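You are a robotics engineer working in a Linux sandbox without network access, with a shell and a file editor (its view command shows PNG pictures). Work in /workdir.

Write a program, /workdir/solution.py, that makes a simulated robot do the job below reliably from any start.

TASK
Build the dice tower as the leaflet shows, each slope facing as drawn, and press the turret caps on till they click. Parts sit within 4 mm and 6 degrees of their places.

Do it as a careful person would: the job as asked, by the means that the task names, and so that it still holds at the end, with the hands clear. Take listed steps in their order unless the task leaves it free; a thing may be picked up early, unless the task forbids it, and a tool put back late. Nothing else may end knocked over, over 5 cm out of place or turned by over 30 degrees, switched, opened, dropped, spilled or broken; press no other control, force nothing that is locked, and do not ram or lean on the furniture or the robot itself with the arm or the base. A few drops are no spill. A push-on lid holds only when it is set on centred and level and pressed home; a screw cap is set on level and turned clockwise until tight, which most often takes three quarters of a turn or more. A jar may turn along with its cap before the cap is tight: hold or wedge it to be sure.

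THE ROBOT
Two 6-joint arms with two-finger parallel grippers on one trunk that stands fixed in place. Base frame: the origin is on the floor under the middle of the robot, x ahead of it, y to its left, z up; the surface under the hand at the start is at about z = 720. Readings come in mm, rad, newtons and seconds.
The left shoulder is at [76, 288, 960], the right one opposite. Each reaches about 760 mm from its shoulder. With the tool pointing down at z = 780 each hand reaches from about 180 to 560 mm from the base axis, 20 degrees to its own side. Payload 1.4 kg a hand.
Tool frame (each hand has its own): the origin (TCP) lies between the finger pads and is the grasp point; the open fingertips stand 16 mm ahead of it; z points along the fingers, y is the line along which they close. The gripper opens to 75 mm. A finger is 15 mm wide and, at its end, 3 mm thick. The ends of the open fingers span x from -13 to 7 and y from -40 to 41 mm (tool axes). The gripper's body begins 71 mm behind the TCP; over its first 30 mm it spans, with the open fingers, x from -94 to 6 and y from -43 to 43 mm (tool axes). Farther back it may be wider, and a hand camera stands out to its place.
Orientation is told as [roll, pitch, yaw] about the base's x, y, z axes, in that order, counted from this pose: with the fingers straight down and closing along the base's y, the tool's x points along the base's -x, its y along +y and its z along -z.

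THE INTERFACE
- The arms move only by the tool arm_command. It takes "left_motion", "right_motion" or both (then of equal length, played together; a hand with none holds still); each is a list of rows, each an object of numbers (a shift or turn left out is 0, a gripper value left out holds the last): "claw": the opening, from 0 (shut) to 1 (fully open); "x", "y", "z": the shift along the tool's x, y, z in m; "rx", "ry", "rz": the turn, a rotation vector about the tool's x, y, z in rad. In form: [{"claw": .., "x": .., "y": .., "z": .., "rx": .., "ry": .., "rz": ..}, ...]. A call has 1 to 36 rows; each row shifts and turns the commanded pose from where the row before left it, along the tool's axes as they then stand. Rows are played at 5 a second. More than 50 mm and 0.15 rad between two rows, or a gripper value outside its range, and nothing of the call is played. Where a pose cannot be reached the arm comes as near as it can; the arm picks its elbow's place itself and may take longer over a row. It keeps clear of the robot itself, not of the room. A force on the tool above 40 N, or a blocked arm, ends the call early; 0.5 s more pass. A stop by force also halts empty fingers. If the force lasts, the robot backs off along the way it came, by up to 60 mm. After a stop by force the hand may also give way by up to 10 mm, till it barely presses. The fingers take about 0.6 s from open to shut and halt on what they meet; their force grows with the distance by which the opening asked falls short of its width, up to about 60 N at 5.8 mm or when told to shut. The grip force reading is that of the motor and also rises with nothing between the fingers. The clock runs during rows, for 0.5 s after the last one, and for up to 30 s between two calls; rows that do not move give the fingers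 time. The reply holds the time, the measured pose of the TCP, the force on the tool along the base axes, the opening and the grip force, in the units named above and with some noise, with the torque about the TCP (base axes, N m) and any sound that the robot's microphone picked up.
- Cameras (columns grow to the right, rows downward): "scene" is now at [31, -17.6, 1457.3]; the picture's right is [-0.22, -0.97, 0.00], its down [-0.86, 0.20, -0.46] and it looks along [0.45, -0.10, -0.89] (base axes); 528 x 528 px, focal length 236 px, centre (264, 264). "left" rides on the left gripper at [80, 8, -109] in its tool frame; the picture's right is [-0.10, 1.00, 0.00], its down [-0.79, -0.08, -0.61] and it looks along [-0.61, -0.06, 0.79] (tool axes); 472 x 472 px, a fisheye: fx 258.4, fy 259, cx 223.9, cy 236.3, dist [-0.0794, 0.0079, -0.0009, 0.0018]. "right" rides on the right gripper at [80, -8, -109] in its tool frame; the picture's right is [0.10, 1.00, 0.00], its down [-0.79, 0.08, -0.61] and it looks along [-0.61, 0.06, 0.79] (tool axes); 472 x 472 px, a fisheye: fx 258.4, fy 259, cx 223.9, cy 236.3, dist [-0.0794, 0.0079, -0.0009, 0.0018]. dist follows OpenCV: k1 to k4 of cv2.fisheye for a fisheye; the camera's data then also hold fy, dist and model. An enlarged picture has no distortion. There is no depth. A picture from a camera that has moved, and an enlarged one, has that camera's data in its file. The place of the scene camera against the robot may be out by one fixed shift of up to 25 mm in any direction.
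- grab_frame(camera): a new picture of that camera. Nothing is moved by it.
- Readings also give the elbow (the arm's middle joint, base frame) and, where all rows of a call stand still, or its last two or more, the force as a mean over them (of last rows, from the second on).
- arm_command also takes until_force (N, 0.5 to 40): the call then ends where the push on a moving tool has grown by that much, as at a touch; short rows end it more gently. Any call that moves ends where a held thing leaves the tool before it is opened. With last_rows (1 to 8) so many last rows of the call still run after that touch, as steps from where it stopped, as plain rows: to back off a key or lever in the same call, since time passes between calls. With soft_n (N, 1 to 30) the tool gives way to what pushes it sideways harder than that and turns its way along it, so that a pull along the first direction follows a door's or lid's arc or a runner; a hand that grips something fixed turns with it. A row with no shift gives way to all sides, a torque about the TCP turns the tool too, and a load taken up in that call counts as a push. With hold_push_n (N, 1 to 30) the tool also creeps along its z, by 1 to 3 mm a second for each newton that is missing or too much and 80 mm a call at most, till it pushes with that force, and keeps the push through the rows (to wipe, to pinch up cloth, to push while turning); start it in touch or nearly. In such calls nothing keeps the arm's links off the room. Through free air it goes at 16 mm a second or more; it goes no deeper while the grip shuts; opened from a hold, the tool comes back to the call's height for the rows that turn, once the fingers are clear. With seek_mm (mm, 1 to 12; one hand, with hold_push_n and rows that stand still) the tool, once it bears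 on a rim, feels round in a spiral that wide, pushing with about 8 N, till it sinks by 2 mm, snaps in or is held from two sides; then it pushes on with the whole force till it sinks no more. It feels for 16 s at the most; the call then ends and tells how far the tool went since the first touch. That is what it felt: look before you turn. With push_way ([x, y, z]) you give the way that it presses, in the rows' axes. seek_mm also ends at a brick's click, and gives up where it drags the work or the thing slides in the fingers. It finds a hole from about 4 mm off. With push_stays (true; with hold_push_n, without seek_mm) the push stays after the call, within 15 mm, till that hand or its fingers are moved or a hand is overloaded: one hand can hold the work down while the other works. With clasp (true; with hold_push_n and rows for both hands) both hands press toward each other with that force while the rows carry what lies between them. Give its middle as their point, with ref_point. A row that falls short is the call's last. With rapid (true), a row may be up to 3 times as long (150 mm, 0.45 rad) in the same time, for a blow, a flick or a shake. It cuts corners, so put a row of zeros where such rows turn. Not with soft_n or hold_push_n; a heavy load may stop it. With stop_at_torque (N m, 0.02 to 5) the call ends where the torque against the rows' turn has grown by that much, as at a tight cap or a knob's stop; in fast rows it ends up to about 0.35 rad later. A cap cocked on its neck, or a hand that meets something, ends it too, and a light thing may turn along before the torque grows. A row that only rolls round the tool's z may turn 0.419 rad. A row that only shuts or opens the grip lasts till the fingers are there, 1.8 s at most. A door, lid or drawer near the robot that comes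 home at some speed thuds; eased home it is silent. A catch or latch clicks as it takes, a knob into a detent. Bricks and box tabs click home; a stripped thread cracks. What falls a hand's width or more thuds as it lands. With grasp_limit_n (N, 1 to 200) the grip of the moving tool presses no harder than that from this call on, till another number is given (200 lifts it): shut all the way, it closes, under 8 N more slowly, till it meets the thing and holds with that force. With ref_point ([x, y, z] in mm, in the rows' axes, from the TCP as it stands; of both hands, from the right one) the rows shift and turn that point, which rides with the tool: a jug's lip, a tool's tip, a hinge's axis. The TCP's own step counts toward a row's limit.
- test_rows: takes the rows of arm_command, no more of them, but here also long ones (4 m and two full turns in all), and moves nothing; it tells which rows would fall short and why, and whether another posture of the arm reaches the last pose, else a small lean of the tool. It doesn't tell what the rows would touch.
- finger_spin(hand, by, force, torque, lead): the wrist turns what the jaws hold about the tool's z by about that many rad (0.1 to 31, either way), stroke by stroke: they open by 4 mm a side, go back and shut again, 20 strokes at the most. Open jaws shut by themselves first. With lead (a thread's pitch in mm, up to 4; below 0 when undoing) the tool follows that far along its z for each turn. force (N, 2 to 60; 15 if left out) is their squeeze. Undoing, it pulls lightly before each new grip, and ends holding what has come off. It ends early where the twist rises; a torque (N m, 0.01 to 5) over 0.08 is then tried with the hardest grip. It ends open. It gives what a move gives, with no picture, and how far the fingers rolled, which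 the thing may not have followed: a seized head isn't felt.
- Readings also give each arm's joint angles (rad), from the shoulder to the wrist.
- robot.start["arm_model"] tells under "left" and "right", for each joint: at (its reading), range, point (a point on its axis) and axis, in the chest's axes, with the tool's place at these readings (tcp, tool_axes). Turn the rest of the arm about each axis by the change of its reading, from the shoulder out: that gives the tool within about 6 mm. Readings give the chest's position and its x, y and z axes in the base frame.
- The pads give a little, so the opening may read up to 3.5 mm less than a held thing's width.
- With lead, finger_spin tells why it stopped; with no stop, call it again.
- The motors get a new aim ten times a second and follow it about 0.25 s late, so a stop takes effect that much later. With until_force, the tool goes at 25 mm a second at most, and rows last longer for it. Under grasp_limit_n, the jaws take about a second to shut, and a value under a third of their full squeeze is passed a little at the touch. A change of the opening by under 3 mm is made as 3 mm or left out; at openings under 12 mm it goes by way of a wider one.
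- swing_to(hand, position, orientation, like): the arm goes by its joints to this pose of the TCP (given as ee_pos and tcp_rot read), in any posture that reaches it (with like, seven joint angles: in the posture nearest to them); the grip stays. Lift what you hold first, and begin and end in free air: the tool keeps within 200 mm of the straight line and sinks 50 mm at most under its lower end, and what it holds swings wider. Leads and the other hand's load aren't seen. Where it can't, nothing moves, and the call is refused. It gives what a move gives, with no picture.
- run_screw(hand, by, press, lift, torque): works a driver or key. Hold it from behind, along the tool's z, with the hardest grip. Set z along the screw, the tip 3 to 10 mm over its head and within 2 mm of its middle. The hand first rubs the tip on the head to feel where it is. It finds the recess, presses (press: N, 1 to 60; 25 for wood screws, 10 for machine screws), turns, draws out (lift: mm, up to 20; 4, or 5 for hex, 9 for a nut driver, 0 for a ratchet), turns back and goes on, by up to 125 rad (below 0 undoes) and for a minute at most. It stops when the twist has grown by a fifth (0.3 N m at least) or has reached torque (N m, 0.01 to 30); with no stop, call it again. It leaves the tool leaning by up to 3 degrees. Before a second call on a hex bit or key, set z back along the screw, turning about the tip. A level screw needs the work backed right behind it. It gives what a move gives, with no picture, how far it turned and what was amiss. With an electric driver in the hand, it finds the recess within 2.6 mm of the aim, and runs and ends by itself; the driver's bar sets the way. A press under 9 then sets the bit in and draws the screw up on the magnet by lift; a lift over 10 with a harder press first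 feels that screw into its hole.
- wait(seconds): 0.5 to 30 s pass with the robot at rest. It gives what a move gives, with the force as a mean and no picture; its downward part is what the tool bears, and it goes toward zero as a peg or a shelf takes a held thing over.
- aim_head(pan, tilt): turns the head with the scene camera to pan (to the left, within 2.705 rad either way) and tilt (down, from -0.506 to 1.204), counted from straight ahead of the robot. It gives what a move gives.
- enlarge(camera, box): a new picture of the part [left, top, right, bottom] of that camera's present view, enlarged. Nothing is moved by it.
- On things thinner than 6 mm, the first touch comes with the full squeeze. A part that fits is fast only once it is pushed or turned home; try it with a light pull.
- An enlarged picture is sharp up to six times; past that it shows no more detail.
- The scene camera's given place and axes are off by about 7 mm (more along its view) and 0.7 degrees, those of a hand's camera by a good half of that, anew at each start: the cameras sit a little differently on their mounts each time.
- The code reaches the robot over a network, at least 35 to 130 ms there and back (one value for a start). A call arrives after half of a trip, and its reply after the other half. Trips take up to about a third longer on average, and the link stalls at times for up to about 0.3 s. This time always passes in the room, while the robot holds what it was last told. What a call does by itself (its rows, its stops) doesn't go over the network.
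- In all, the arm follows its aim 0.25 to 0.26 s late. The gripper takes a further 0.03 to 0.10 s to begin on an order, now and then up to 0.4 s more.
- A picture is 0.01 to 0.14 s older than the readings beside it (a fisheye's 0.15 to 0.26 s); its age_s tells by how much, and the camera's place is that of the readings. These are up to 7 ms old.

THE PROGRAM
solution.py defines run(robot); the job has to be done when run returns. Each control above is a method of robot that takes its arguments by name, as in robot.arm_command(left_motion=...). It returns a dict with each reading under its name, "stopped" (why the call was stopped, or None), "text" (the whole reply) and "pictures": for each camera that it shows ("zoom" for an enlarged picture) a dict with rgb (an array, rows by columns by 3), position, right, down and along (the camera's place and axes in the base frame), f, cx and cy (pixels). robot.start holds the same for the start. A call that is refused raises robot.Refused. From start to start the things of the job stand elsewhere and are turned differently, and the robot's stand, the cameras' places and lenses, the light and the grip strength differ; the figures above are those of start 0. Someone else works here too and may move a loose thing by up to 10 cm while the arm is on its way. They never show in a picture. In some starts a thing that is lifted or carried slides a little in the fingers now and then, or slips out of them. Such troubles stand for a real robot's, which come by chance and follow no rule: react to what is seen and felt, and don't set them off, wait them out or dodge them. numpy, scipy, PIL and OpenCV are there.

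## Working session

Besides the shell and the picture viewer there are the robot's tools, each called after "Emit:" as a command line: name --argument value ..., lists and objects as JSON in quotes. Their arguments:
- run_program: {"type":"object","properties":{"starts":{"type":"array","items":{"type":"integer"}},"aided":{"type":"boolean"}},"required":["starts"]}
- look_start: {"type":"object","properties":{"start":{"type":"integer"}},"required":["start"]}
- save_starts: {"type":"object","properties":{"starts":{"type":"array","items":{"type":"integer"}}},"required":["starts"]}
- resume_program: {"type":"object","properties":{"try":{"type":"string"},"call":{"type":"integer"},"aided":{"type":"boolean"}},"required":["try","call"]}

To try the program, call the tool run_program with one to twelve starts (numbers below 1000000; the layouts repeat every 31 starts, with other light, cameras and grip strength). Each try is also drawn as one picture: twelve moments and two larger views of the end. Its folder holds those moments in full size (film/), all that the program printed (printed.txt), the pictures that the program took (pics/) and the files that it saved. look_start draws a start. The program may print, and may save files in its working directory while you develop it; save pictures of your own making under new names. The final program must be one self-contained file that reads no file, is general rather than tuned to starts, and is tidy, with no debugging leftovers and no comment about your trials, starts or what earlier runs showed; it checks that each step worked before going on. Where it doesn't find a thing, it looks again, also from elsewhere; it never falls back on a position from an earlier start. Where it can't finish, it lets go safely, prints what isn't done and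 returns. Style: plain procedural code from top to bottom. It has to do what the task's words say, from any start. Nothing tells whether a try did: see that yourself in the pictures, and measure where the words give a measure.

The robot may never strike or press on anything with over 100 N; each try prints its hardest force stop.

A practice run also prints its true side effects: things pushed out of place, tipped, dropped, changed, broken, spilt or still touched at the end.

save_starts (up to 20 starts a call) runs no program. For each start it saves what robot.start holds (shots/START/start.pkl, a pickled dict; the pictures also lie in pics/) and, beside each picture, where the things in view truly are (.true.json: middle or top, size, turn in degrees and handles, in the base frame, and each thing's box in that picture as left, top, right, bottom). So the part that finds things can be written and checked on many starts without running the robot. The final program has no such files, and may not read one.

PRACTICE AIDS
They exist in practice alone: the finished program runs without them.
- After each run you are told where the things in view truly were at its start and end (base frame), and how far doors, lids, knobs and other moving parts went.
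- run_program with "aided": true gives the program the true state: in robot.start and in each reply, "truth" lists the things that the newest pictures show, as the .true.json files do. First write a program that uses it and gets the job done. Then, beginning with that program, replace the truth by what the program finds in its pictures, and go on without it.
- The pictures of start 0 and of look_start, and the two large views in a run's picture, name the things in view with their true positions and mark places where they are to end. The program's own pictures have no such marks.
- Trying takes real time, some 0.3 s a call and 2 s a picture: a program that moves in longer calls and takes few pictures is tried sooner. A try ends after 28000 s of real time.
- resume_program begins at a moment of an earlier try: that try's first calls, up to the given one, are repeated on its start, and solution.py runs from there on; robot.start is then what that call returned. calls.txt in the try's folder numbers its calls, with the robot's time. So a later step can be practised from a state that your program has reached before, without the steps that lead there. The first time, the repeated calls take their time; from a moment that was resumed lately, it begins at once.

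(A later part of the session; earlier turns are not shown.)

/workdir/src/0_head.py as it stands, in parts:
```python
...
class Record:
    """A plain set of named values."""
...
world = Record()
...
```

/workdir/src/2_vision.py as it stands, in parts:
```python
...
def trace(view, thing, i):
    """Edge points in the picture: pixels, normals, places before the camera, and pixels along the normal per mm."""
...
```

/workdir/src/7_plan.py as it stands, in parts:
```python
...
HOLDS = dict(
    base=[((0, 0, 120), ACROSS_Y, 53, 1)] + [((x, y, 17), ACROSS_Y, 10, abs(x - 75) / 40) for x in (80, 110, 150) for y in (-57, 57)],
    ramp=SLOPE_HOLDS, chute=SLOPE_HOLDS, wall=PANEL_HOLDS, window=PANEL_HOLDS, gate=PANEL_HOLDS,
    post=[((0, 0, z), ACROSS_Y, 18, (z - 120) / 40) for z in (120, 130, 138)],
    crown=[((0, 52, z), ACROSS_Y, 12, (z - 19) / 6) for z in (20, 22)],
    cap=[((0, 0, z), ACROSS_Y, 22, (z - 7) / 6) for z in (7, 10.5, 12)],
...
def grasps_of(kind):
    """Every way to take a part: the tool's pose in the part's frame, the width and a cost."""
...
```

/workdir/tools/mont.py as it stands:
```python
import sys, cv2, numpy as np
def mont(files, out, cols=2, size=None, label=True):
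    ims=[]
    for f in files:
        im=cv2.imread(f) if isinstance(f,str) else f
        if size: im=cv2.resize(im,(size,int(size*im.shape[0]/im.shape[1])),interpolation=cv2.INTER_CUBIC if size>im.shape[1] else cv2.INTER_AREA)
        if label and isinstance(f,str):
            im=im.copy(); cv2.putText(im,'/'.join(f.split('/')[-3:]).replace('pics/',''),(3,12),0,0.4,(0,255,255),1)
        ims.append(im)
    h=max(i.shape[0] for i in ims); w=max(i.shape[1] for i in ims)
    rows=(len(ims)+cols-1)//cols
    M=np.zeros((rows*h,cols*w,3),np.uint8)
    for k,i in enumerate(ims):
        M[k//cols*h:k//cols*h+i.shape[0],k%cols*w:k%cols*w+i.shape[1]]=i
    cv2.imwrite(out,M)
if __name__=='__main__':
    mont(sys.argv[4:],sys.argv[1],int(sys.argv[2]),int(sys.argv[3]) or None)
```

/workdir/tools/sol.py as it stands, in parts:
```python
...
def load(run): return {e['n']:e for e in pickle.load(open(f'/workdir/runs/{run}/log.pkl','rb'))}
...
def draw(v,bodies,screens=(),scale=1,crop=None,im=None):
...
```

```bash
cd /workdir && cut -c1-260 runs/013_start0/trace.txt | head -130
```

```text
   1    2.1 = route left 1 cpu 0.0
   2    7.7 . left 21 miss [-0.2 1.9 3.1] [-3 2 -15 8 -14 -2]
   3    8.5 = route right 1 cpu 0.0
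   4   12.1 . right 11 miss [0.3 1.5 0.5] [2 -2 1 3 -4 -3]
   4   12.1 first_survey 
  15   14.4   = route left 1 cpu 0.0
  16   36.0   . left 27 miss [1.8 2.1 -1.7] [4 4 -1 -1 -4 1]
  17   36.0   = sight_base True
  17   36.0   = route left 1 cpu 0.0
  18   40.7   . left 13 miss [-0.1 -0.6 1.2] [2 -7 5 -6 10 5]
  19   40.7   = sight_base True
  19   40.7   = route left 1 cpu 0.0
  20   46.3   . left 18 miss [-1.0 -0.9 -1.4] [-1 4 -1 -0 7 3]
  21   46.3   = sight_base True
  21   46.3   = route left 1 cpu 0.0
  22   53.4   . left 24 miss [0.4 -1.4 5.0] [-3 -0 -19 9 -5 0]
  23   53.4   = sight_base True
  23   53.4   = route left 1 cpu 0.0
  24   57.5   . left 9 miss [0.0 1.8 1.0] [5 -7 3 2 5 2]
  25   57.5   = sight_base True
  25   57.5   = route left 1 cpu 0.0
  26   61.2   . left 8 miss [-0.6 0.3 -3.0] [0 -1 12 -10 3 3]
  27   61.2   = sight_base True
  27   61.2   = route left 1 cpu 0.0
  28   69.0   . left 29 miss [-0.4 -1.4 -1.7] [-2 -3 11 -5 0 3]
  28   69.0   = route right 1 cpu 0.0
  29   74.3   . right 18 miss [0.5 -0.5 -0.6] [0 -0 2 -6 4 7]
  30   74.3   = sight_base True
  30   74.3   = route right 1 cpu 0.0
  31   80.3   . right 17 miss [0.8 -0.4 -0.6] [-4 1 0 -3 -5 -7]
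  32   80.3   = sight_base True
  32   80.3   = route right 1 cpu 0.0
  33   84.6   . right 9 miss [0.1 0.9 2.8] [3 -8 -3 1 -0 1]
  34   84.6   = sight_base True
  34   84.6   = route right 1 cpu 0.0
  35   90.9   . right 18 miss [-0.0 0.2 2.0] [-1 -1 -7 6 -4 1]
  36   90.9   = sight_base True
  36   90.9   = route right 1 cpu 0.0
  37   98.2   . right 25 miss [0.9 -0.5 -1.4] [-1 6 -1 -1 3 0]
  38   98.2   = sight_base True
  38   98.2   = route right 1 cpu 0.0
  39  102.5   . right 11 miss [-0.7 0.7 0.5] [3 -7 9 -6 4 6]
  40  102.5   = sight_base True
  40  102.5   = route right 1 cpu 0.1
  41  109.2   . right 19 miss [-1.6 1.2 -1.4] [0 8 -5 13 4 -1]
  41  109.2  = calibrate_arms [9 23 -2 46 -10 -3] [19 6 4 21 40 -24]
  47  109.2  = search_table post@[287 -351 728 5 0] post@[296 -412 728 5 1] post@[297 -460 728 5 1] post@[302 -515 728 5 0] wall@[467 -336 728 4 0] window@[472 -391 727 4 1] wall@[476 -446 727 4 1] gate@[482 -501 727 5 0] fence@[357 -386 728 95 2] crown@[552 1
  47  109.2 ready_base 
  47  109.2  = plan_hop left grasp[0 0 26 58] T[281 -110 753 0] place[334 408 720 -14] T[334 408 754 0] q[-1.00 1.07 1.11 0.95 -0.00 -1.03][0.30 0.57 2.08 0.49 0.00 0.55] cpu 0.2
  47  109.2  take left chute@[281 -111 719 2 0] grasp[0 0 26 58] T[281 -110 753 0]
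  48  122.5   = set_fingers 75.0 -> 75.0
  48  122.5   = route left 2 cpu 0.1
  50  132.2   . left 38 miss [-3.6 3.7 -2.0] [-3 -8 24 -4 -2 -3]
  51  132.2   = look_at_part True q 0.86 [-3.7 -0.1 -1.0][-0.1 0.7 -0.3]
  52  134.5    . left 1 miss [0.8 -1.2 0.5] [0 -1 0 -5 1 1]
  53  136.1    . left 1 miss [-0.8 1.2 -0.0] [-0 0 -0 6 -1 -1]
  54  137.7    . left 1 miss [0.5 -0.4 0.2] [1 -0 -1 -2 2 1]
  54  137.7   = line_up 0.72 in 3
  55  139.9   . left 4 miss [0.1 0.1 0.2] [-0 -2 3 -3 -1 2]
  56  139.9   = look_at_part True q 0.81 [-0.2 1.5 -0.0][0.2 0.0 0.0]
  57  142.2    . left 1 miss [0.4 -0.9 0.8] [-1 -3 2 -4 -4 -3]
  58  143.8    . left 1 miss [0.4 0.2 0.0] [1 0 -0 0 1 -0]
  59  145.4    . left 1 miss [1.1 -0.2 0.1] [2 2 -4 2 -0 -2]
  60  147.0    . left 1 miss [0.1 0.5 0.1] [1 -3 6 -4 2 3]
  60  147.0   = line_up 1.05 in 4
  61  148.6   = set_fingers 0.0 -> 57.4
  62  151.2   . left 6 miss [-1.0 3.3 -5.0] [2 11 1 5 -1 3]
  63  151.2   = look_at_part True q 0.81 [-0.9 -0.8 -0.5][-0.7 0.4 -0.2]
  63  151.2  set_down left place[334 408 720 -14] T[334 408 754 0]
  63  151.2   = route left 2 cpu 0.0
  64  158.4   . left 26 miss [1.9 0.3 -0.9] [-2 5 -4 -4 -2 -1]
  65  158.4   = look_at_part True q 0.79 [-0.1 0.1 -0.0][0.1 0.3 -0.1]
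  66  161.2   . left 4 miss [1.5 -0.2 -0.6] [-2 9 -12 9 1 -1]
  66  161.2   = line_up 0.87 in 0
  67  163.3   . left 4 miss [-0.2 -0.5 0.1] [-0 4 -7 10 2 0]
  67  163.3   let_go left 55
  68  165.0    . left 1 miss [-0.3 0.1 -0.1] [1 2 -2 3 1 -1]
  69  166.6    = set_fingers 66.9 -> 67.4
  70  168.9    . left 4 miss [-0.8 -0.6 -0.7] [-1 0 3 -2 -1 -1]
  71  168.9   = look_at_part True q 0.88 [0.1 1.2 -0.5][0.5 0.4 0.1]
  71  168.9 ready_base 
  71  168.9   RAISE plan_hop Trouble('no way to take the cap')
  71  168.9 back_off left
  71  168.9 back_off right
  71  168.9 survey 
  71  168.9  = route left 1 cpu 0.0
  72  179.6  . left 14 miss [-2.4 0.5 -0.6] [2 2 0 4 -8 5]
  78  179.6  = search_table post@[287 -351 728 5 0] post@[297 -413 730 5 3] post@[297 -460 728 5 2] post@[304 -519 729 4 1] wall@[467 -336 727 4 1] window@[470 -389 726 4 2] wall@[478 -447 725 5 0] gate@[483 -502 727 5 0] fence@[355 -385 728 95 2] crown@[551 1
  78  179.6 ready_base 
  78  179.6   RAISE plan_hop Trouble('no way to take the cap')
  78  179.6 back_off left
  78  179.6 back_off right
  78  179.6 survey 
  84  179.6  = search_table post@[288 -351 728 5 0] post@[299 -416 730 5 4] post@[297 -460 727 5 0] post@[305 -522 731 4 2] wall@[467 -336 727 4 1] window@[472 -392 725 4 1] wall@[479 -449 724 5 0] gate@[483 -503 726 5 0] fence@[354 -384 729 95 2] crown@[551 1
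  84  179.6 ready_base 
  84  179.6   RAISE plan_hop Trouble('no way to take the cap')
  84  179.6 back_off left
  84  179.6 back_off right
  84  179.6 survey 
  90  179.6  = search_table post@[292 -358 729 5 2] post@[298 -416 731 5 4] post@[300 -466 729 5 2] post@[306 -523 732 4 3] wall@[467 -337 727 4 1] window@[472 -391 725 4 1] wall@[479 -449 724 5 0] gate@[484 -503 725 5 0] fence@[355 -385 729 95 2] crown@[551 1
  90  179.6 ready_base 
  90  179.6   RAISE plan_hop Trouble('no way to take the cap')
  90  179.6 back_off left
  90  179.6 back_off right
  90  179.6 survey 
  96  179.6  = search_table post@[295 -361 730 4 4] post@[296 -413 731 5 3] post@[302 -470 729 5 4] post@[306 -524 732 4 3] wall@[468 -337 726 5 1] window@[471 -390 725 4 1] wall@[480 -449 724 5 0] gate@[487 -507 725 5 2] fence@[355 -385 729 95 2] crown@[551 1
  96  179.6 ready_base 
  96  179.6  = plan_hop right grasp[0 0 12 22] T[364 -85 740 46] place[263 -224 720 -4] T[264 -218 738 40] q[0.40 0.61 2.28 -0.19 -0.70 -0.93][0.81 0.91 1.98 0.82 0.43 -0.57] cpu 2.8
  96  179.6  take right cap@[365 -67 734 -97 86] grasp[0 0 12 22] T[364 -85 740 46]
  97  210.5   = set_fingers 42.0 -> 42.0
  97  210.5   = route right 3 cpu 0.1
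  99  220.7   . right 40 miss [-2.9 -1.5 -3.2] [-0 4 8 -3 1 2]
 100  220.7   = look_at_part True q 0.78 [1.7 -1.2 -4.8][6.1 -0.3 2.4]
 101  222.5    . right 1 miss [-0.2 -0.7 -1.4] [-1 3 1 -3 3 4]
 102  224.1    . right 1 miss [0.4 -0.7 -0.5] [0 0 -2 4 6 -2]
 102  224.1   = line_up 1.02 in 2
 103  226.3   . right 4 miss [4.2 1.6 1.9] [0 0 -10 -2 -0 4]
 104  226.3   = look_at_part False q 0.41 [0.0 0.0 0.0][0.0 0.0 0.0]
 104  226.3   RAISE take Trouble('the cap is not where it was')
 104  226.3 back_off left
 104  226.3 back_off right
 105  228.1  = set_fingers 50.0 -> 50.0
 106  229.9  . right 2 miss [-0.7 0.2 1.5] [1 -7 6 -3 -1 0]
 107  231.7  . right 2 miss [7.0 1.8 4.5] [-2 -3 -13 -7 -2 -3]
 107  231.7 survey 
 107  231.7  = route right 3 cpu 0.2
 109  241.1  . right 36 miss [0.6 -1.0 0.7] [1 6 -11 6 2 -1]
 115  241.1  = search_table post@[293 -358 730 4 3] post@[298 -415 732 5 5] post@[302 -470 729 5 4] post@[306 -523 732 4 3] wall@[468 -337 726 5 1] window@[471 -391 725 4 1] wall@[480 -450 723 5 0] gate@[488 -509 723 5 2] fence@[355 -386 729 95 2] crown@[551 1
 115  241.1 ready_base 
 115  241.1   RAISE plan_hop Trouble('no way to take the cap')
```

```bash
cd /workdir && grep -v ' \. \|route' runs/013_start5/trace.txt | cut -c1-260 | head -40
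```

```text
   4   12.4 first_survey 
  17   31.7   = sight_base True
  20   43.1   = sight_base True
  22   46.1   = sight_base True
  24   51.4   = sight_base True
  26   54.9   = sight_base True
  28   58.3   = sight_base True
  31   70.6   = sight_base True
  33   75.2   = sight_base True
  35   82.5   = sight_base True
  37   86.5   = sight_base True
  39   93.2   = sight_base True
  41   96.6   = sight_base True
  42  105.3  = calibrate_arms [7 8 4 18 -7 -25] [7 9 1 10 11 -36]
  48  105.3  = search_table post@[342 -240 730 -1 1] post@[337 -292 728 -1 2] post@[339 -350 728 -2 1] post@[338 -406 728 -1 2] wall@[519 -242 728 -1 0] window@[517 -297 728 -2 0] wall@[517 -352 727 -2 0] gate@[515 -406 728 -2 1] fence@[403 -279 728 89 1] crow
  48  105.3 ready_base 
  48  105.3  = plan_hop right grasp[80 57 17 10] T[536 28 744 30] place[360 -70 720 -13] T[447 -31 744 30] q[0.55 1.25 0.83 0.65 -0.33 -0.64][0.68 0.85 1.63 0.33 0.40 0.83] cpu 0.0
  48  105.3  take right base@[567 -61 720 72 0] grasp[80 57 17 10] T[536 28 744 30]
  49  119.6   = set_fingers 30.0 -> 30.2
  52  129.6   = look_at_part True q 0.68 [-2.5 2.4 0.2][0.5 -0.1 0.2]
  57  138.0   = line_up 1.67 in 5
  59  140.2   = look_at_part False q 0.55 [0.0 0.0 0.0][0.0 0.0 0.0]
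  59  140.2   RAISE take Trouble('the base is not where it was')
  59  140.2 back_off left
  59  140.2 back_off right
  60  142.3  = set_fingers 38.2 -> 38.2
  62  146.0 survey 
  70  157.2  = search_table post@[344 -242 731 -1 2] post@[337 -292 729 -1 2] post@[341 -353 729 -1 2] post@[341 -409 729 -1 3] wall@[518 -242 728 -2 1] window@[516 -296 728 -2 1] wall@[517 -352 727 -1 0] gate@[515 -406 728 -2 1] fence@[402 -280 728 89 2] crow
  70  157.2 ready_base 
  70  157.2  = plan_hop right grasp[80 57 17 10] T[535 28 745 30] place[360 -70 720 -13] T[447 -31 744 30] q[0.56 1.24 0.85 0.64 -0.33 -0.64][0.68 0.85 1.63 0.33 0.40 0.83] cpu 0.0
  70  157.2  take right base@[566 -61 721 72 0] grasp[80 57 17 10] T[535 28 745 30]
  71  162.8   = set_fingers 30.0 -> 30.2
  74  172.4   = look_at_part True q 0.69 [-1.8 2.5 -1.1][0.5 0.2 0.2]
  75  174.4   = line_up 0.97 in 1
  77  176.6   = look_at_part False q 0.50 [0.0 0.0 0.0][0.0 0.0 0.0]
  77  176.6   RAISE take Trouble('the base is not where it was')
  77  176.6 back_off left
  77  176.6 back_off right
  78  178.5  = set_fingers 38.2 -> 38.2
  80  182.1 survey 
```

```bash
cd /workdir && ls runs/013_start0/pics | head -8; ls runs/013_start0/pics | wc -l; cat runs/013_start0/pics/104_zoom.json; cat >> tools/sol.py <<'E'
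def unflat(x, seen):
    if x[0] == 'R':
        if x[2] not in seen: seen[x[2]] = Record(); seen[x[2]].__dict__.update({k: unflat(v, seen) for k, v in x[1].items()})
        return seen[x[2]]
    if x[0] in 'LT': return (list if x[0] == 'L' else tuple)(unflat(v, seen) for v in x[1])
    return x[1]
def states(run):
    out=[]
    with open(f'/workdir/runs/{run}/states.pkl','rb') as f:
        while True:
            try: out.append(pickle.load(f))
            except EOFError: return out
class Replay:
    def __init__(s,run,n): s.run=run; s.n=n
    def enlarge(s,**k):
        s.n+=1; return {'pictures':{'zoom':saved_pic(s.run,s.n)}}
def saved_pic(run,n):
    p=f'/workdir/runs/{run}/pics/{n:03d}_zoom'; c=json.load(open(p+'.json')); c['rgb']=cv2.imread(p+'.png')[:,:,::-1].copy(); return c
def restore(run,s):
    w,args=unflat(s[4],{}); world.__dict__.update(w.__dict__); world.robot=Replay(run,s[0]); world.lenses=pickle.load(open(f'/workdir/runs/{run}/lenses.pkl','rb'))
    if not hasattr(world,'grasps'): world.grasps={k:grasps_of(k) for k in HOLDS}
    return args
def state_at(run,n,name): return [s for s in states(run) if s[0]==n and s[2]==name][-1]
import builtins
LAST=Record(fit=None)
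_fit0=fit
def fit(views,bodies,screens=(),*a,**k):
    _fit0(views,bodies,screens,*a,**k); LAST.fit=(views,bodies,screens); LAST.all=getattr(LAST,'all',[])[-30:]+[LAST.fit]
def overlays(f=None,scale=1.5):
    views,bodies,screens=f or LAST.fit; return [draw(v,bodies,screens,scale) for v in views]
E
cat > tools/rp.py <<'E'
"""rp.py run:n ... : replays the look whose result line in trace.txt has call number n"""
from sol import *
ims=[]
for item in sys.argv[1:]:
    run,n=item.split(':'); s=[s for s in states(run) if s[0]<int(n) and s[2].startswith('look')][-1]; args=restore(run,s); LAST.all=[]
    try: r=globals()[s[2]](*args)
    except Trouble as e: r=e
    print(item,s[2],r,[[(round(b.agree,2),int(b.count)) for b in f[1]] for f in LAST.all]); ims+=overlays(max(LAST.all,key=lambda f:f[1][-1].agree))
mont(ims,'/workdir/v/a.png',3 if len(ims)!=4 else 2,640)
E
python3 tools/rp.py 013_start0:100 013_start0:104 013_start0:56 013_start5:52 013_start5:59 013_start0:63 | sed 's/np.float64//g'
```

```text
000_left.json
000_left.png
000_right.json
000_right.png
000_scene.json
000_scene.png
009_scene.json
009_scene.png
146
{"position": [41.4, -0.0, 1464.7], "right": [-0.0003, -1.0, 0.0], "down": [-0.8425, 0.0002, -0.5386], "along": [0.5386, -0.0001, -0.8425], "f": 855.2, "cx": -123.0, "cy": 390.6, "age_s": 0.051}013_start0:100 look_at_part False [[(0.0, 0)], [(0.0, 0)]]
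013_start0:104 look_at_part False [[(0.0, 0)], [(0.0, 0)]]
013_start0:56 look_at_part False [[((0.26), 244)], [((0.24), 210)], [((0.27), 231)], [((0.24), 273)], [((0.3), 221)], [((0.3), 196)], [((0.32), 212)], [((0.29), 234)]]Traceback (most recent call last):
  File "/workdir/tools/rp.py", line 6, in <module>
    try: r=globals()[s[2]](*args)
           ~~~~~~~~~~~~~~~^^^^^^^
  File "/workdir/src/9_job.py", line 15, in look_at_part
    return find_again(hand_view(arm, middle_of(part), KINDS[part.kind].model.radius + 25), part, mm, degrees, good)
                      ~~~~~~~~~^^^^^^^^^^^^^^^^^^^^^^^^^^^^^^^^^^^^^^^^^^^^^^^^^^^^^^^^^^
  File "/workdir/src/6_look.py", line 19, in hand_view
    return as_view(enlarged(arm.name, pose, point, radius), hinge(pose, point, mm, degrees))
                   ~~~~~~~~^^^^^^^^^^^^^^^^^^^^^^^^^^^^^^^
  File "/workdir/src/6_look.py", line 14, in enlarged
    return world.robot.enlarge(camera=camera, box=box)["pictures"]["zoom"]
           ~~~~~~~~~~~~~~~~~~~^^^^^^^^^^^^^^^^^^^^^^^^
  File "/workdir/tools/sol.py", line 49, in enlarge
    s.n+=1; return {'pictures':{'zoom':saved_pic(s.run,s.n)}}
                                       ~~~~~~~~~^^^^^^^^^^^
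  File "/workdir/tools/sol.py", line 51, in saved_pic
    p=f'/workdir/runs/{run}/pics/{n:03d}_zoom'; c=json.load(open(p+'.json')); c['rgb']=cv2.imread(p+'.png')[:,:,::-1].copy(); return c
                                                            ~~~~^^^^^^^^^^^
FileNotFoundError: [Errno 2] No such file or directory: '/workdir/runs/013_start5/pics/052_zoom.json'
```

View /workdir/v/a.png

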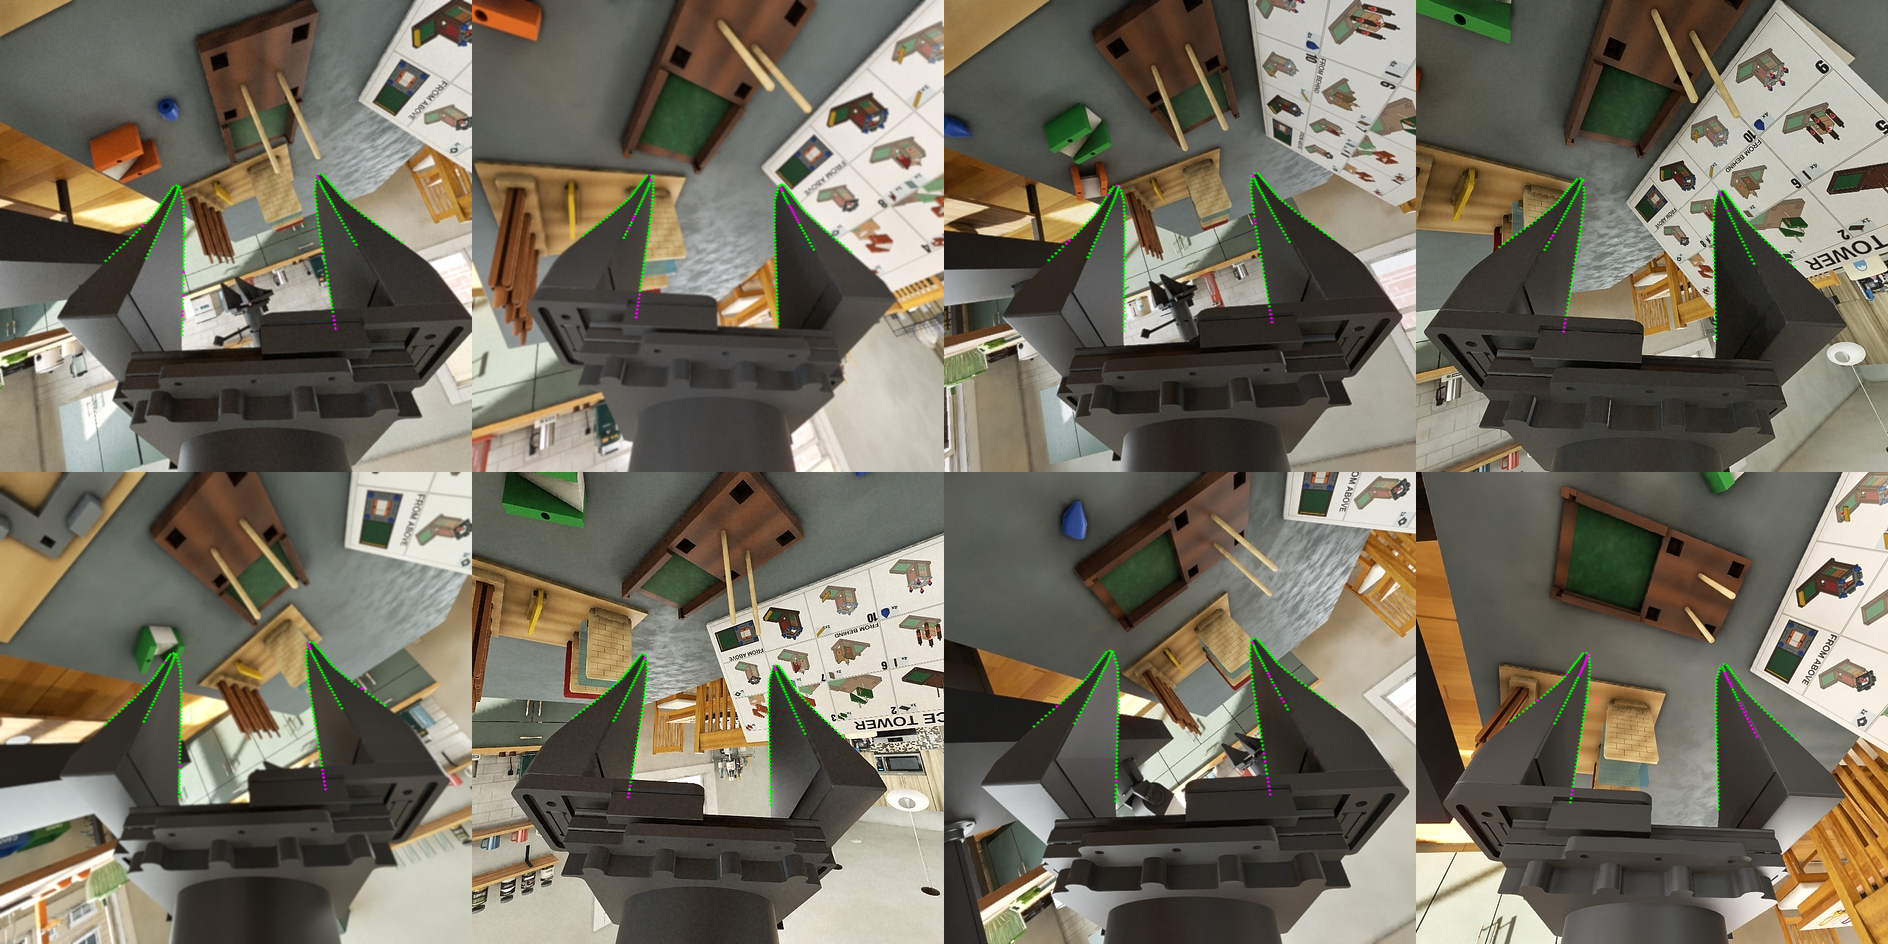

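```bash
cd /workdir && wc -l src/*.py tools/*.py && cat src/0_head.py src/1_parts.py
```

```text
    96 src/0_head.py
   209 src/1_parts.py
   211 src/2_vision.py
   237 src/3_find.py
   205 src/4_arm.py
   136 src/5_room.py
   117 src/6_look.py
   140 src/7_plan.py
   132 src/8_track.py
   352 src/9_job.py
     6 tools/build.py
    10 tools/lg.py
    20 tools/m1.py
    22 tools/m2.py
    20 tools/m3.py
    57 tools/m4.py
    33 tools/m5.py
    19 tools/m6.py
    33 tools/meas.py
    17 tools/mont.py
     9 tools/rp.py
    63 tools/sol.py
   109 tools/tail.py
    17 tools/top.py
  2270 total
"""Builds the dice tower of the leaflet.

Every part is found by fitting its edge model to the pictures. The base is set down where both
arms reach it well. Each part is then taken, lined up over its place under the eyes of both hand
cameras, lowered and checked. Lengths are in mm, angles in rad, and poses are 4 x 4 matrices.
"""
from itertools import product

import cv2
import numpy as np
from scipy.optimize import least_squares
from scipy.spatial import ConvexHull
from scipy.spatial.transform import Rotation

TABLE = 720.0
BOARD = 8.0
X, Y, Z = 0, 1, 2
UP = np.array([0.0, 0.0, 1.0])
SIGNS = (-1, 1)


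class Record:
    """A plain set of named values."""

    def __init__(self, **values):
        self.__dict__.update(values)


class Trouble(Exception):
    """A step did not work as it should."""


class Replan(Exception):
    """A part lies otherwise than the plan assumed."""


world = Record()


# ---------------------------------------------------------------- poses

def shift(x=0.0, y=0.0, z=0.0):
    T = np.eye(4)
    T[:3, 3] = x, y, z
    return T


def turn(axis, angle):
    """A turn about one axis; an array of angles gives an array of poses."""
    T = np.tile(np.eye(4), np.shape(angle) + (1, 1))
    i, j = (axis + 1) % 3, (axis + 2) % 3
    T[..., i, i] = T[..., j, j] = np.cos(angle)
    T[..., j, i] = np.sin(angle)
    T[..., i, j] = -np.sin(angle)
    return T


def inverse(T):
    out = T.copy()
    out[..., :3, :3] = np.swapaxes(T[..., :3, :3], -1, -2)
    out[..., :3, 3] = -np.einsum("...ij,...j->...i", out[..., :3, :3], T[..., :3, 3])
    return out


def moved(T, points):
    points = np.asarray(points, float)
    if points.ndim == 1:
        return T[..., :3, :3] @ points + T[..., :3, 3]
    return points @ np.swapaxes(T[..., :3, :3], -1, -2) + T[..., None, :3, 3]


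def from_step(step):
    """The pose of six numbers: a shift and a rotation vector."""
    T = shift(*step[:3])
    T[:3, :3] = Rotation.from_rotvec(step[3:]).as_matrix()
    return T


def to_step(T):
    return np.r_[T[:3, 3], Rotation.from_matrix(T[:3, :3]).as_rotvec()]


def length(v):
    return np.linalg.norm(v, axis=-1)


def unit(v):
    return v / (length(v)[..., None] + 1e-12)


def heading(T):
    return np.arctan2(T[1, 0], T[0, 0])


def spins(count, axis=Z):
    return turn(axis, np.arange(count) * 2 * np.pi / count)


# ---------------------------------------------------------------- models of the parts

def solid(points, paint=None):
    """A convex piece: its planes, its edges with the normals on both sides, and spots on its faces."""
    points = np.array(points, float)
    hull = ConvexHull(points)
    normals = hull.equations[:, :3]
    lines = [(points[corners[k - 1]], points[corners[k - 2]], normals[i], normals[j])
             for i, (corners, near) in enumerate(zip(hull.simplices, hull.neighbors))
             for k, j in enumerate(near) if j > i and normals[i] @ normals[j] < 0.9999]
    planes = hull.equations[np.unique(hull.equations.round(4) + 0.0, axis=0, return_index=True)[1]]
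    corners = points[hull.simplices]
    areas = length(np.cross(corners[:, 1] - corners[:, 0], corners[:, 2] - corners[:, 0]))
    dice = np.random.default_rng(0)
    faces = dice.choice(len(areas), min(int(hull.area / 16) + 1, 12000), p=areas / areas.sum())
    spots = np.einsum("ni,nij->nj", dice.dirichlet((1, 1, 1), len(faces)), corners[faces])
    return Record(planes=planes, points=points, lines=lines, spots=spots, normals=normals[faces], paint=paint,
                  volume=hull.volume)


def block(xs, ys, zs, paint=None):
    return solid(list(product(xs, ys, zs)), paint)


def prism(profile, ys, paint):
    return solid([(x, y, z) for x, z in profile for y in ys], paint)


def rod(x, y, profile, paint=None):
    return solid([(x + r * np.cos(a), y + r * np.sin(a), z)
                  for r, z in profile for a in np.arange(24) * np.pi / 12], paint)


def outline(points, side=1):
    """The rim of a hole or patch in a level face that looks up (side 1) or down (-1)."""
    points = np.array(points, float)
    return Record(planes=None, lines=[(a, b, side * UP, side * UP) for a, b in zip(points, np.roll(points, -1, 0))])


def square(x, y, z, half, side=1):
    return outline([(x + a * half, y + b * half, z) for a, b in ((-1, -1), (1, -1), (1, 1), (-1, 1))], side)


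def circle(x, y, z, radius, side=1):
    return outline([(x + radius * np.cos(a), y + radius * np.sin(a), z) for a in np.arange(16) * np.pi / 8], side)


def inside(solids, points):
    hit = np.zeros(len(points), bool)
    for piece in solids:
        hit |= (points @ piece.planes[:, :3].T + piece.planes[:, 3]).max(1) < 0
    return hit


def model(pieces, spacing=2.0):
    """Joins pieces: points along the edges that show, spots on the outer faces, and boxes to keep clear of."""
    solids = [piece for piece in pieces if piece.planes is not None]
    rows = []
    for piece in pieces:
        for a, b, left, right in piece.lines:
            count = max(1, round(length(b - a) / spacing))
            rows += [np.r_[a + (b - a) * (k + 0.5) / count, unit(b - a), left, right] for k in range(count)]
    edges, along, left, right = np.split(np.array(rows), 4, axis=1)
    bend = (left * right).sum(1)
    filled = sum(inside(solids, edges + 0.1 * (i * left + j * right)) for i, j in ((1, 1), (1, -1), (-1, 1)))
    keep = (bend > 0.9999) | (filled % 2 == 0) | (bend > 0.3) & ~inside(solids, edges + 0.1 * (left + right))
    spots = np.vstack([piece.spots for piece in solids])
    normals = np.vstack([piece.normals for piece in solids])
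    paints = np.concatenate([[piece.paint] * len(piece.spots) for piece in solids])
    outer = np.random.default_rng(0).permutation(np.flatnonzero(~inside(solids, spots + 0.1 * normals)))
    corners, volumes = np.vstack([piece.points for piece in solids]), [piece.volume for piece in solids]
    return Record(solids=solids, edges=edges[keep], along=along[keep], left=left[keep], right=right[keep],
                  smooth=((bend > 0.8) & (bend < 0.9999))[keep],
                  spots=spots[outer], normals=normals[outer], paints=paints[outer],
                  corners=corners, middle=(corners.min(0) + corners.max(0)) / 2,
                  radius=length(np.ptp(corners, axis=0)) / 2, volume=sum(volumes),
                  balance=np.average([piece.points.mean(0) for piece in solids], 0, volumes),
                  boxes=np.array([(piece.points.min(0), piece.points.max(0)) for piece in solids]))


def base_pieces():
    pieces = [block((-62, 62), (-62, 62), (0, 20), "brown"), block((62, 170), (-52, 52), (0, 6.4), "felt"),
              block((170, 186), (-52, 52), (0, 6), "brown")]
    for s in SIGNS:
        pieces += [block((62, 170.7), (s * 52, s * 62), (0, 26.8), "brown"),
                   block((170.7, 178), (s * 57.5, s * 62), (0, 26.8), "brown"),
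                   block((178, 186), (s * 52, s * 62), (0, 26.8), "brown"),
                   rod(0, s * 23.5, [(3, 20), (3, 140), (1.3, 144)], "dowel"),
                   square(45, s * 45, 20, 9.3), square(-45, s * 45, 20, 9.3)]
    return pieces


def slope_model(paint, profile):
    pieces = [prism(profile, (-18, 18), "pale")]
    for s in SIGNS:
        pieces += [block((-33, 33), (s * 18, s * 29), (0, 44), paint),
                   circle(0, s * 23.5, 44, 3.65), circle(0, s * 23.5, 0, 3.65, -1)]
    return model(pieces)


def post_model():
    pieces = [block((-9, 9), (-9, 9), (0, 14), "wood"), block((-4.5, 4.5), (-4.5, 4.5), (14, 147), "wood"),
              rod(0, 0, [(4, 147), (4, 167), (3, 171)], "wood")]
    for a, b in product(SIGNS, SIGNS):
        pieces.append(solid([(a * x, b * y, z) for z, groove in ((14, 2.55), (144, 2.55), (147, 3.55))
                             for x in (groove, 9) for y in (groove, 9)], "wood"))
    return model(pieces)


def plate_model(paint, half, thick, height, foot=(3, 6), head=(3, 6), notch=(0, 0)):
    """An upright plate with cut corners and perhaps a notch in its lower edge."""
    side = [(half - foot[0], 0), (half, foot[1]), (half, height - head[1]), (half - head[0], height)]
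    ys = (-thick / 2, thick / 2)
    if not notch[0]:
        return model([prism([(s * x, z) for s in SIGNS for x, z in side], ys, paint)])
    legs = [prism([(s * x, z) for x, z in side + [(notch[0], height), (notch[0], 0)]], ys, paint) for s in SIGNS]
    return model(legs + [block((-notch[0], notch[0]), ys, (notch[1], height), paint)])


def crown_model():
    pieces = [square(a * 45, b * 45, z, 4.8, side) for a, b in product(SIGNS, SIGNS) for z, side in ((10, 1), (0, -1))]
    for s in SIGNS:
        pieces += [block((-58, 58), (s * 30, s * 58), (0, 10), "grey"), block((s * 30, s * 58), (-30, 30), (0, 10), "grey"),
                   block((-16, 16), (s * 46, s * 58), (10, 26), "grey"), block((s * 46, s * 58), (-16, 16), (10, 26), "grey")]
    return model(pieces)


def cap_model():
    return model([rod(0, 0, [(11, 0), (11, 13), (1.3, 30.5)], "blue"), circle(0, 0, 0, 4.1, -1)], 1.5)


def rack_model(stock):
    pieces = [block((-40, 240), (-120, 120), (0, BOARD), "board"), block((-20, 20), (-102.5, 102.5), (BOARD, 22), "board")]
    return model(pieces + [solid(moved(pose, piece.points), piece.paint)
                           for kind, pose in stock for piece in KINDS[kind].model.solids], 5.0)


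def finger_model(side):
    """In the tool's frame, with the fingers shut. Only the edges of its tapered end are looked for."""
    sections = [(16, -5.3, 0, 2.8), (4, -16.6, 0, 5), (-8, -27.4, 0.7, 7), (-22, -39.8, 1.5, 12.1),
                (-38, -55.3, 2.7, 19.4), (-52, -72, 3.5, 26), (-71, -94, 3.5, 24)]
    rings = [[(x, side * y, z) for x in (back, 5.6) for y in (inner, outer)] for z, back, inner, outer in sections]
    pieces = [solid(a + b) for a, b in zip(rings, rings[1:])]
    for piece in pieces[4:]:
        piece.lines = []
    return model(pieces)


def hand_model():
    return model([block((-94, 6), (-45, 45), (-101, -71)), block((-78, -10), (-34, 34), (-200, -101)),
                  block((-10, 82), (-16, 16), (-150, -125)), block((82, 108), (-24, 24), (-142, -111))], 50)


def kind_of(shape, paint=None, folds=1, rests=(), lookalikes=(), rise=55):
    """folds: how many turns about its z look the same; rests: how it may lie other than upright; lookalikes: turns
    about its middle that leave its outline much the same; rise: how far the hand has to go up to be clear of it."""
    about = shift(*shape.middle)
    return Record(model=shape, paint=paint, folds=folds, rests=[np.eye(4), *rests], rise=rise,
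                  lookalikes=[about @ flip @ inverse(about) for flip in lookalikes])


OVER, BACKWARD, FLAT, PRONE = turn(X, np.pi), turn(Z, np.pi), turn(X, np.pi / 2), turn(Y, np.pi / 2)
TUMBLED, FLIPS = [OVER, FLAT, inverse(FLAT), PRONE, inverse(PRONE)], [BACKWARD, OVER, BACKWARD @ OVER]
KINDS = dict(
    base=kind_of(model(base_pieces(), 3.0), "brown"),
    ramp=kind_of(slope_model("green", [(-33, 0), (-33, 36), (33, 1), (33, 0)]), "green", 1, TUMBLED, FLIPS),
    chute=kind_of(slope_model("orange", [(-33, 43.5), (8, 20), (5.5, 15.7), (-33, 37.8)]), "orange", 1, TUMBLED, FLIPS),
    post=kind_of(post_model(), "wood", 4, [PRONE], [OVER], 85),
    wall=kind_of(plate_model("brick", 40, 4, 133), "brick", 2, [FLAT]),
    window=kind_of(plate_model("glass", 40, 4, 133), "glass", 2, [FLAT]),
    gate=kind_of(plate_model("red", 40, 4, 133, notch=(24, 36)), "red", 2, [FLAT], [OVER]),
    crown=kind_of(crown_model(), "grey", 4, [OVER]),
    cap=kind_of(cap_model(), "blue", 24, [PRONE, turn(Y, 2.08)]),
    fence=kind_of(plate_model("yellow", 56.5, 6, 34, (3, 4), (3, 4)), "yellow", 2, [FLAT]))

PANELS = ("wall", "window", "gate")
STOCK = ([("post", shift(0, y, BOARD)) for y in (82.5, 27.5, -27.5, -82.5)]
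         + [("wall", shift(180, y, BOARD)) for y in (82.5, 27.5, -27.5, -82.5)]
         + [("fence", shift(65, 42.5, BOARD) @ turn(Z, np.pi / 2))])
KINDS.update(rack=kind_of(rack_model([]), "board"), full_rack=kind_of(rack_model(STOCK), "board"),
             leaflet=kind_of(model([block((0, 160), (-200, 200), (0, 250))], 50)),
             mast=kind_of(model([block((-60, 70), (-50, 50), (0, 800))], 50)),
             clutter=kind_of(model([block((180, 900), (-700, 700), (0, 160))], 200)),
             hand=kind_of(hand_model()), finger_a=kind_of(finger_model(-1)), finger_b=kind_of(finger_model(1)),
             limb=kind_of(model([block((-45, 45), (-45, 45), (-30, 280))], 50)))


def step_of(kind, seat, entries, span, within, guides=(), aside=(0, 0), lean=1.0):
    """seat: the part's pose on the base; entries: the heights over it at which it meets what guides it; span: half
    the width of that fit; within: how exactly it has to meet; guides: the corners whose posts it fits on or between."""
    return Record(kind=kind, seat=seat, entries=entries, span=span, within=within, guides=guides, aside=aside, lean=lean)


# The leaflet's steps. The base's x runs from the tower to the tray, and an unturned slope falls along it.
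CORNERS = ((45, 45), (-45, 45), (45, -45), (-45, -45))
CROSSWISE = turn(Z, np.pi / 2)
STEPS = [step_of("ramp", shift(0, 0, 20), [124], 24, 0.7),
         step_of("chute", shift(0, 0, 64) @ BACKWARD, [80], 24, 0.7),
         step_of("chute", shift(0, 0, 108), [36], 24, 0.7),
         *[step_of("post", shift(x, y, 6), [14], 12, 0.35, aside=(x / 2, y / 2)) for x, y in CORNERS],
         step_of("wall", shift(0, 45, 20), [157, 133], 40, 0.6, CORNERS[:2]),
         step_of("wall", shift(-45, 0, 20) @ CROSSWISE, [157, 133], 40, 0.6, CORNERS[1::2]),
         step_of("window", shift(0, -45, 20), [157, 133], 40, 0.6, CORNERS[2:]),
         step_of("gate", shift(45, 0, 20) @ CROSSWISE, [157, 133], 40, 0.6, CORNERS[::2]),
         step_of("crown", shift(0, 0, 153), [24], 64, 0.5, CORNERS),
         *[step_of("cap", shift(x, y, 163), [14], 0, 0.4, [(x, y)], lean=0.3) for x, y in CORNERS],
         step_of("fence", shift(174.3, 0, 6) @ CROSSWISE, [21], 55, 0.5)]
```

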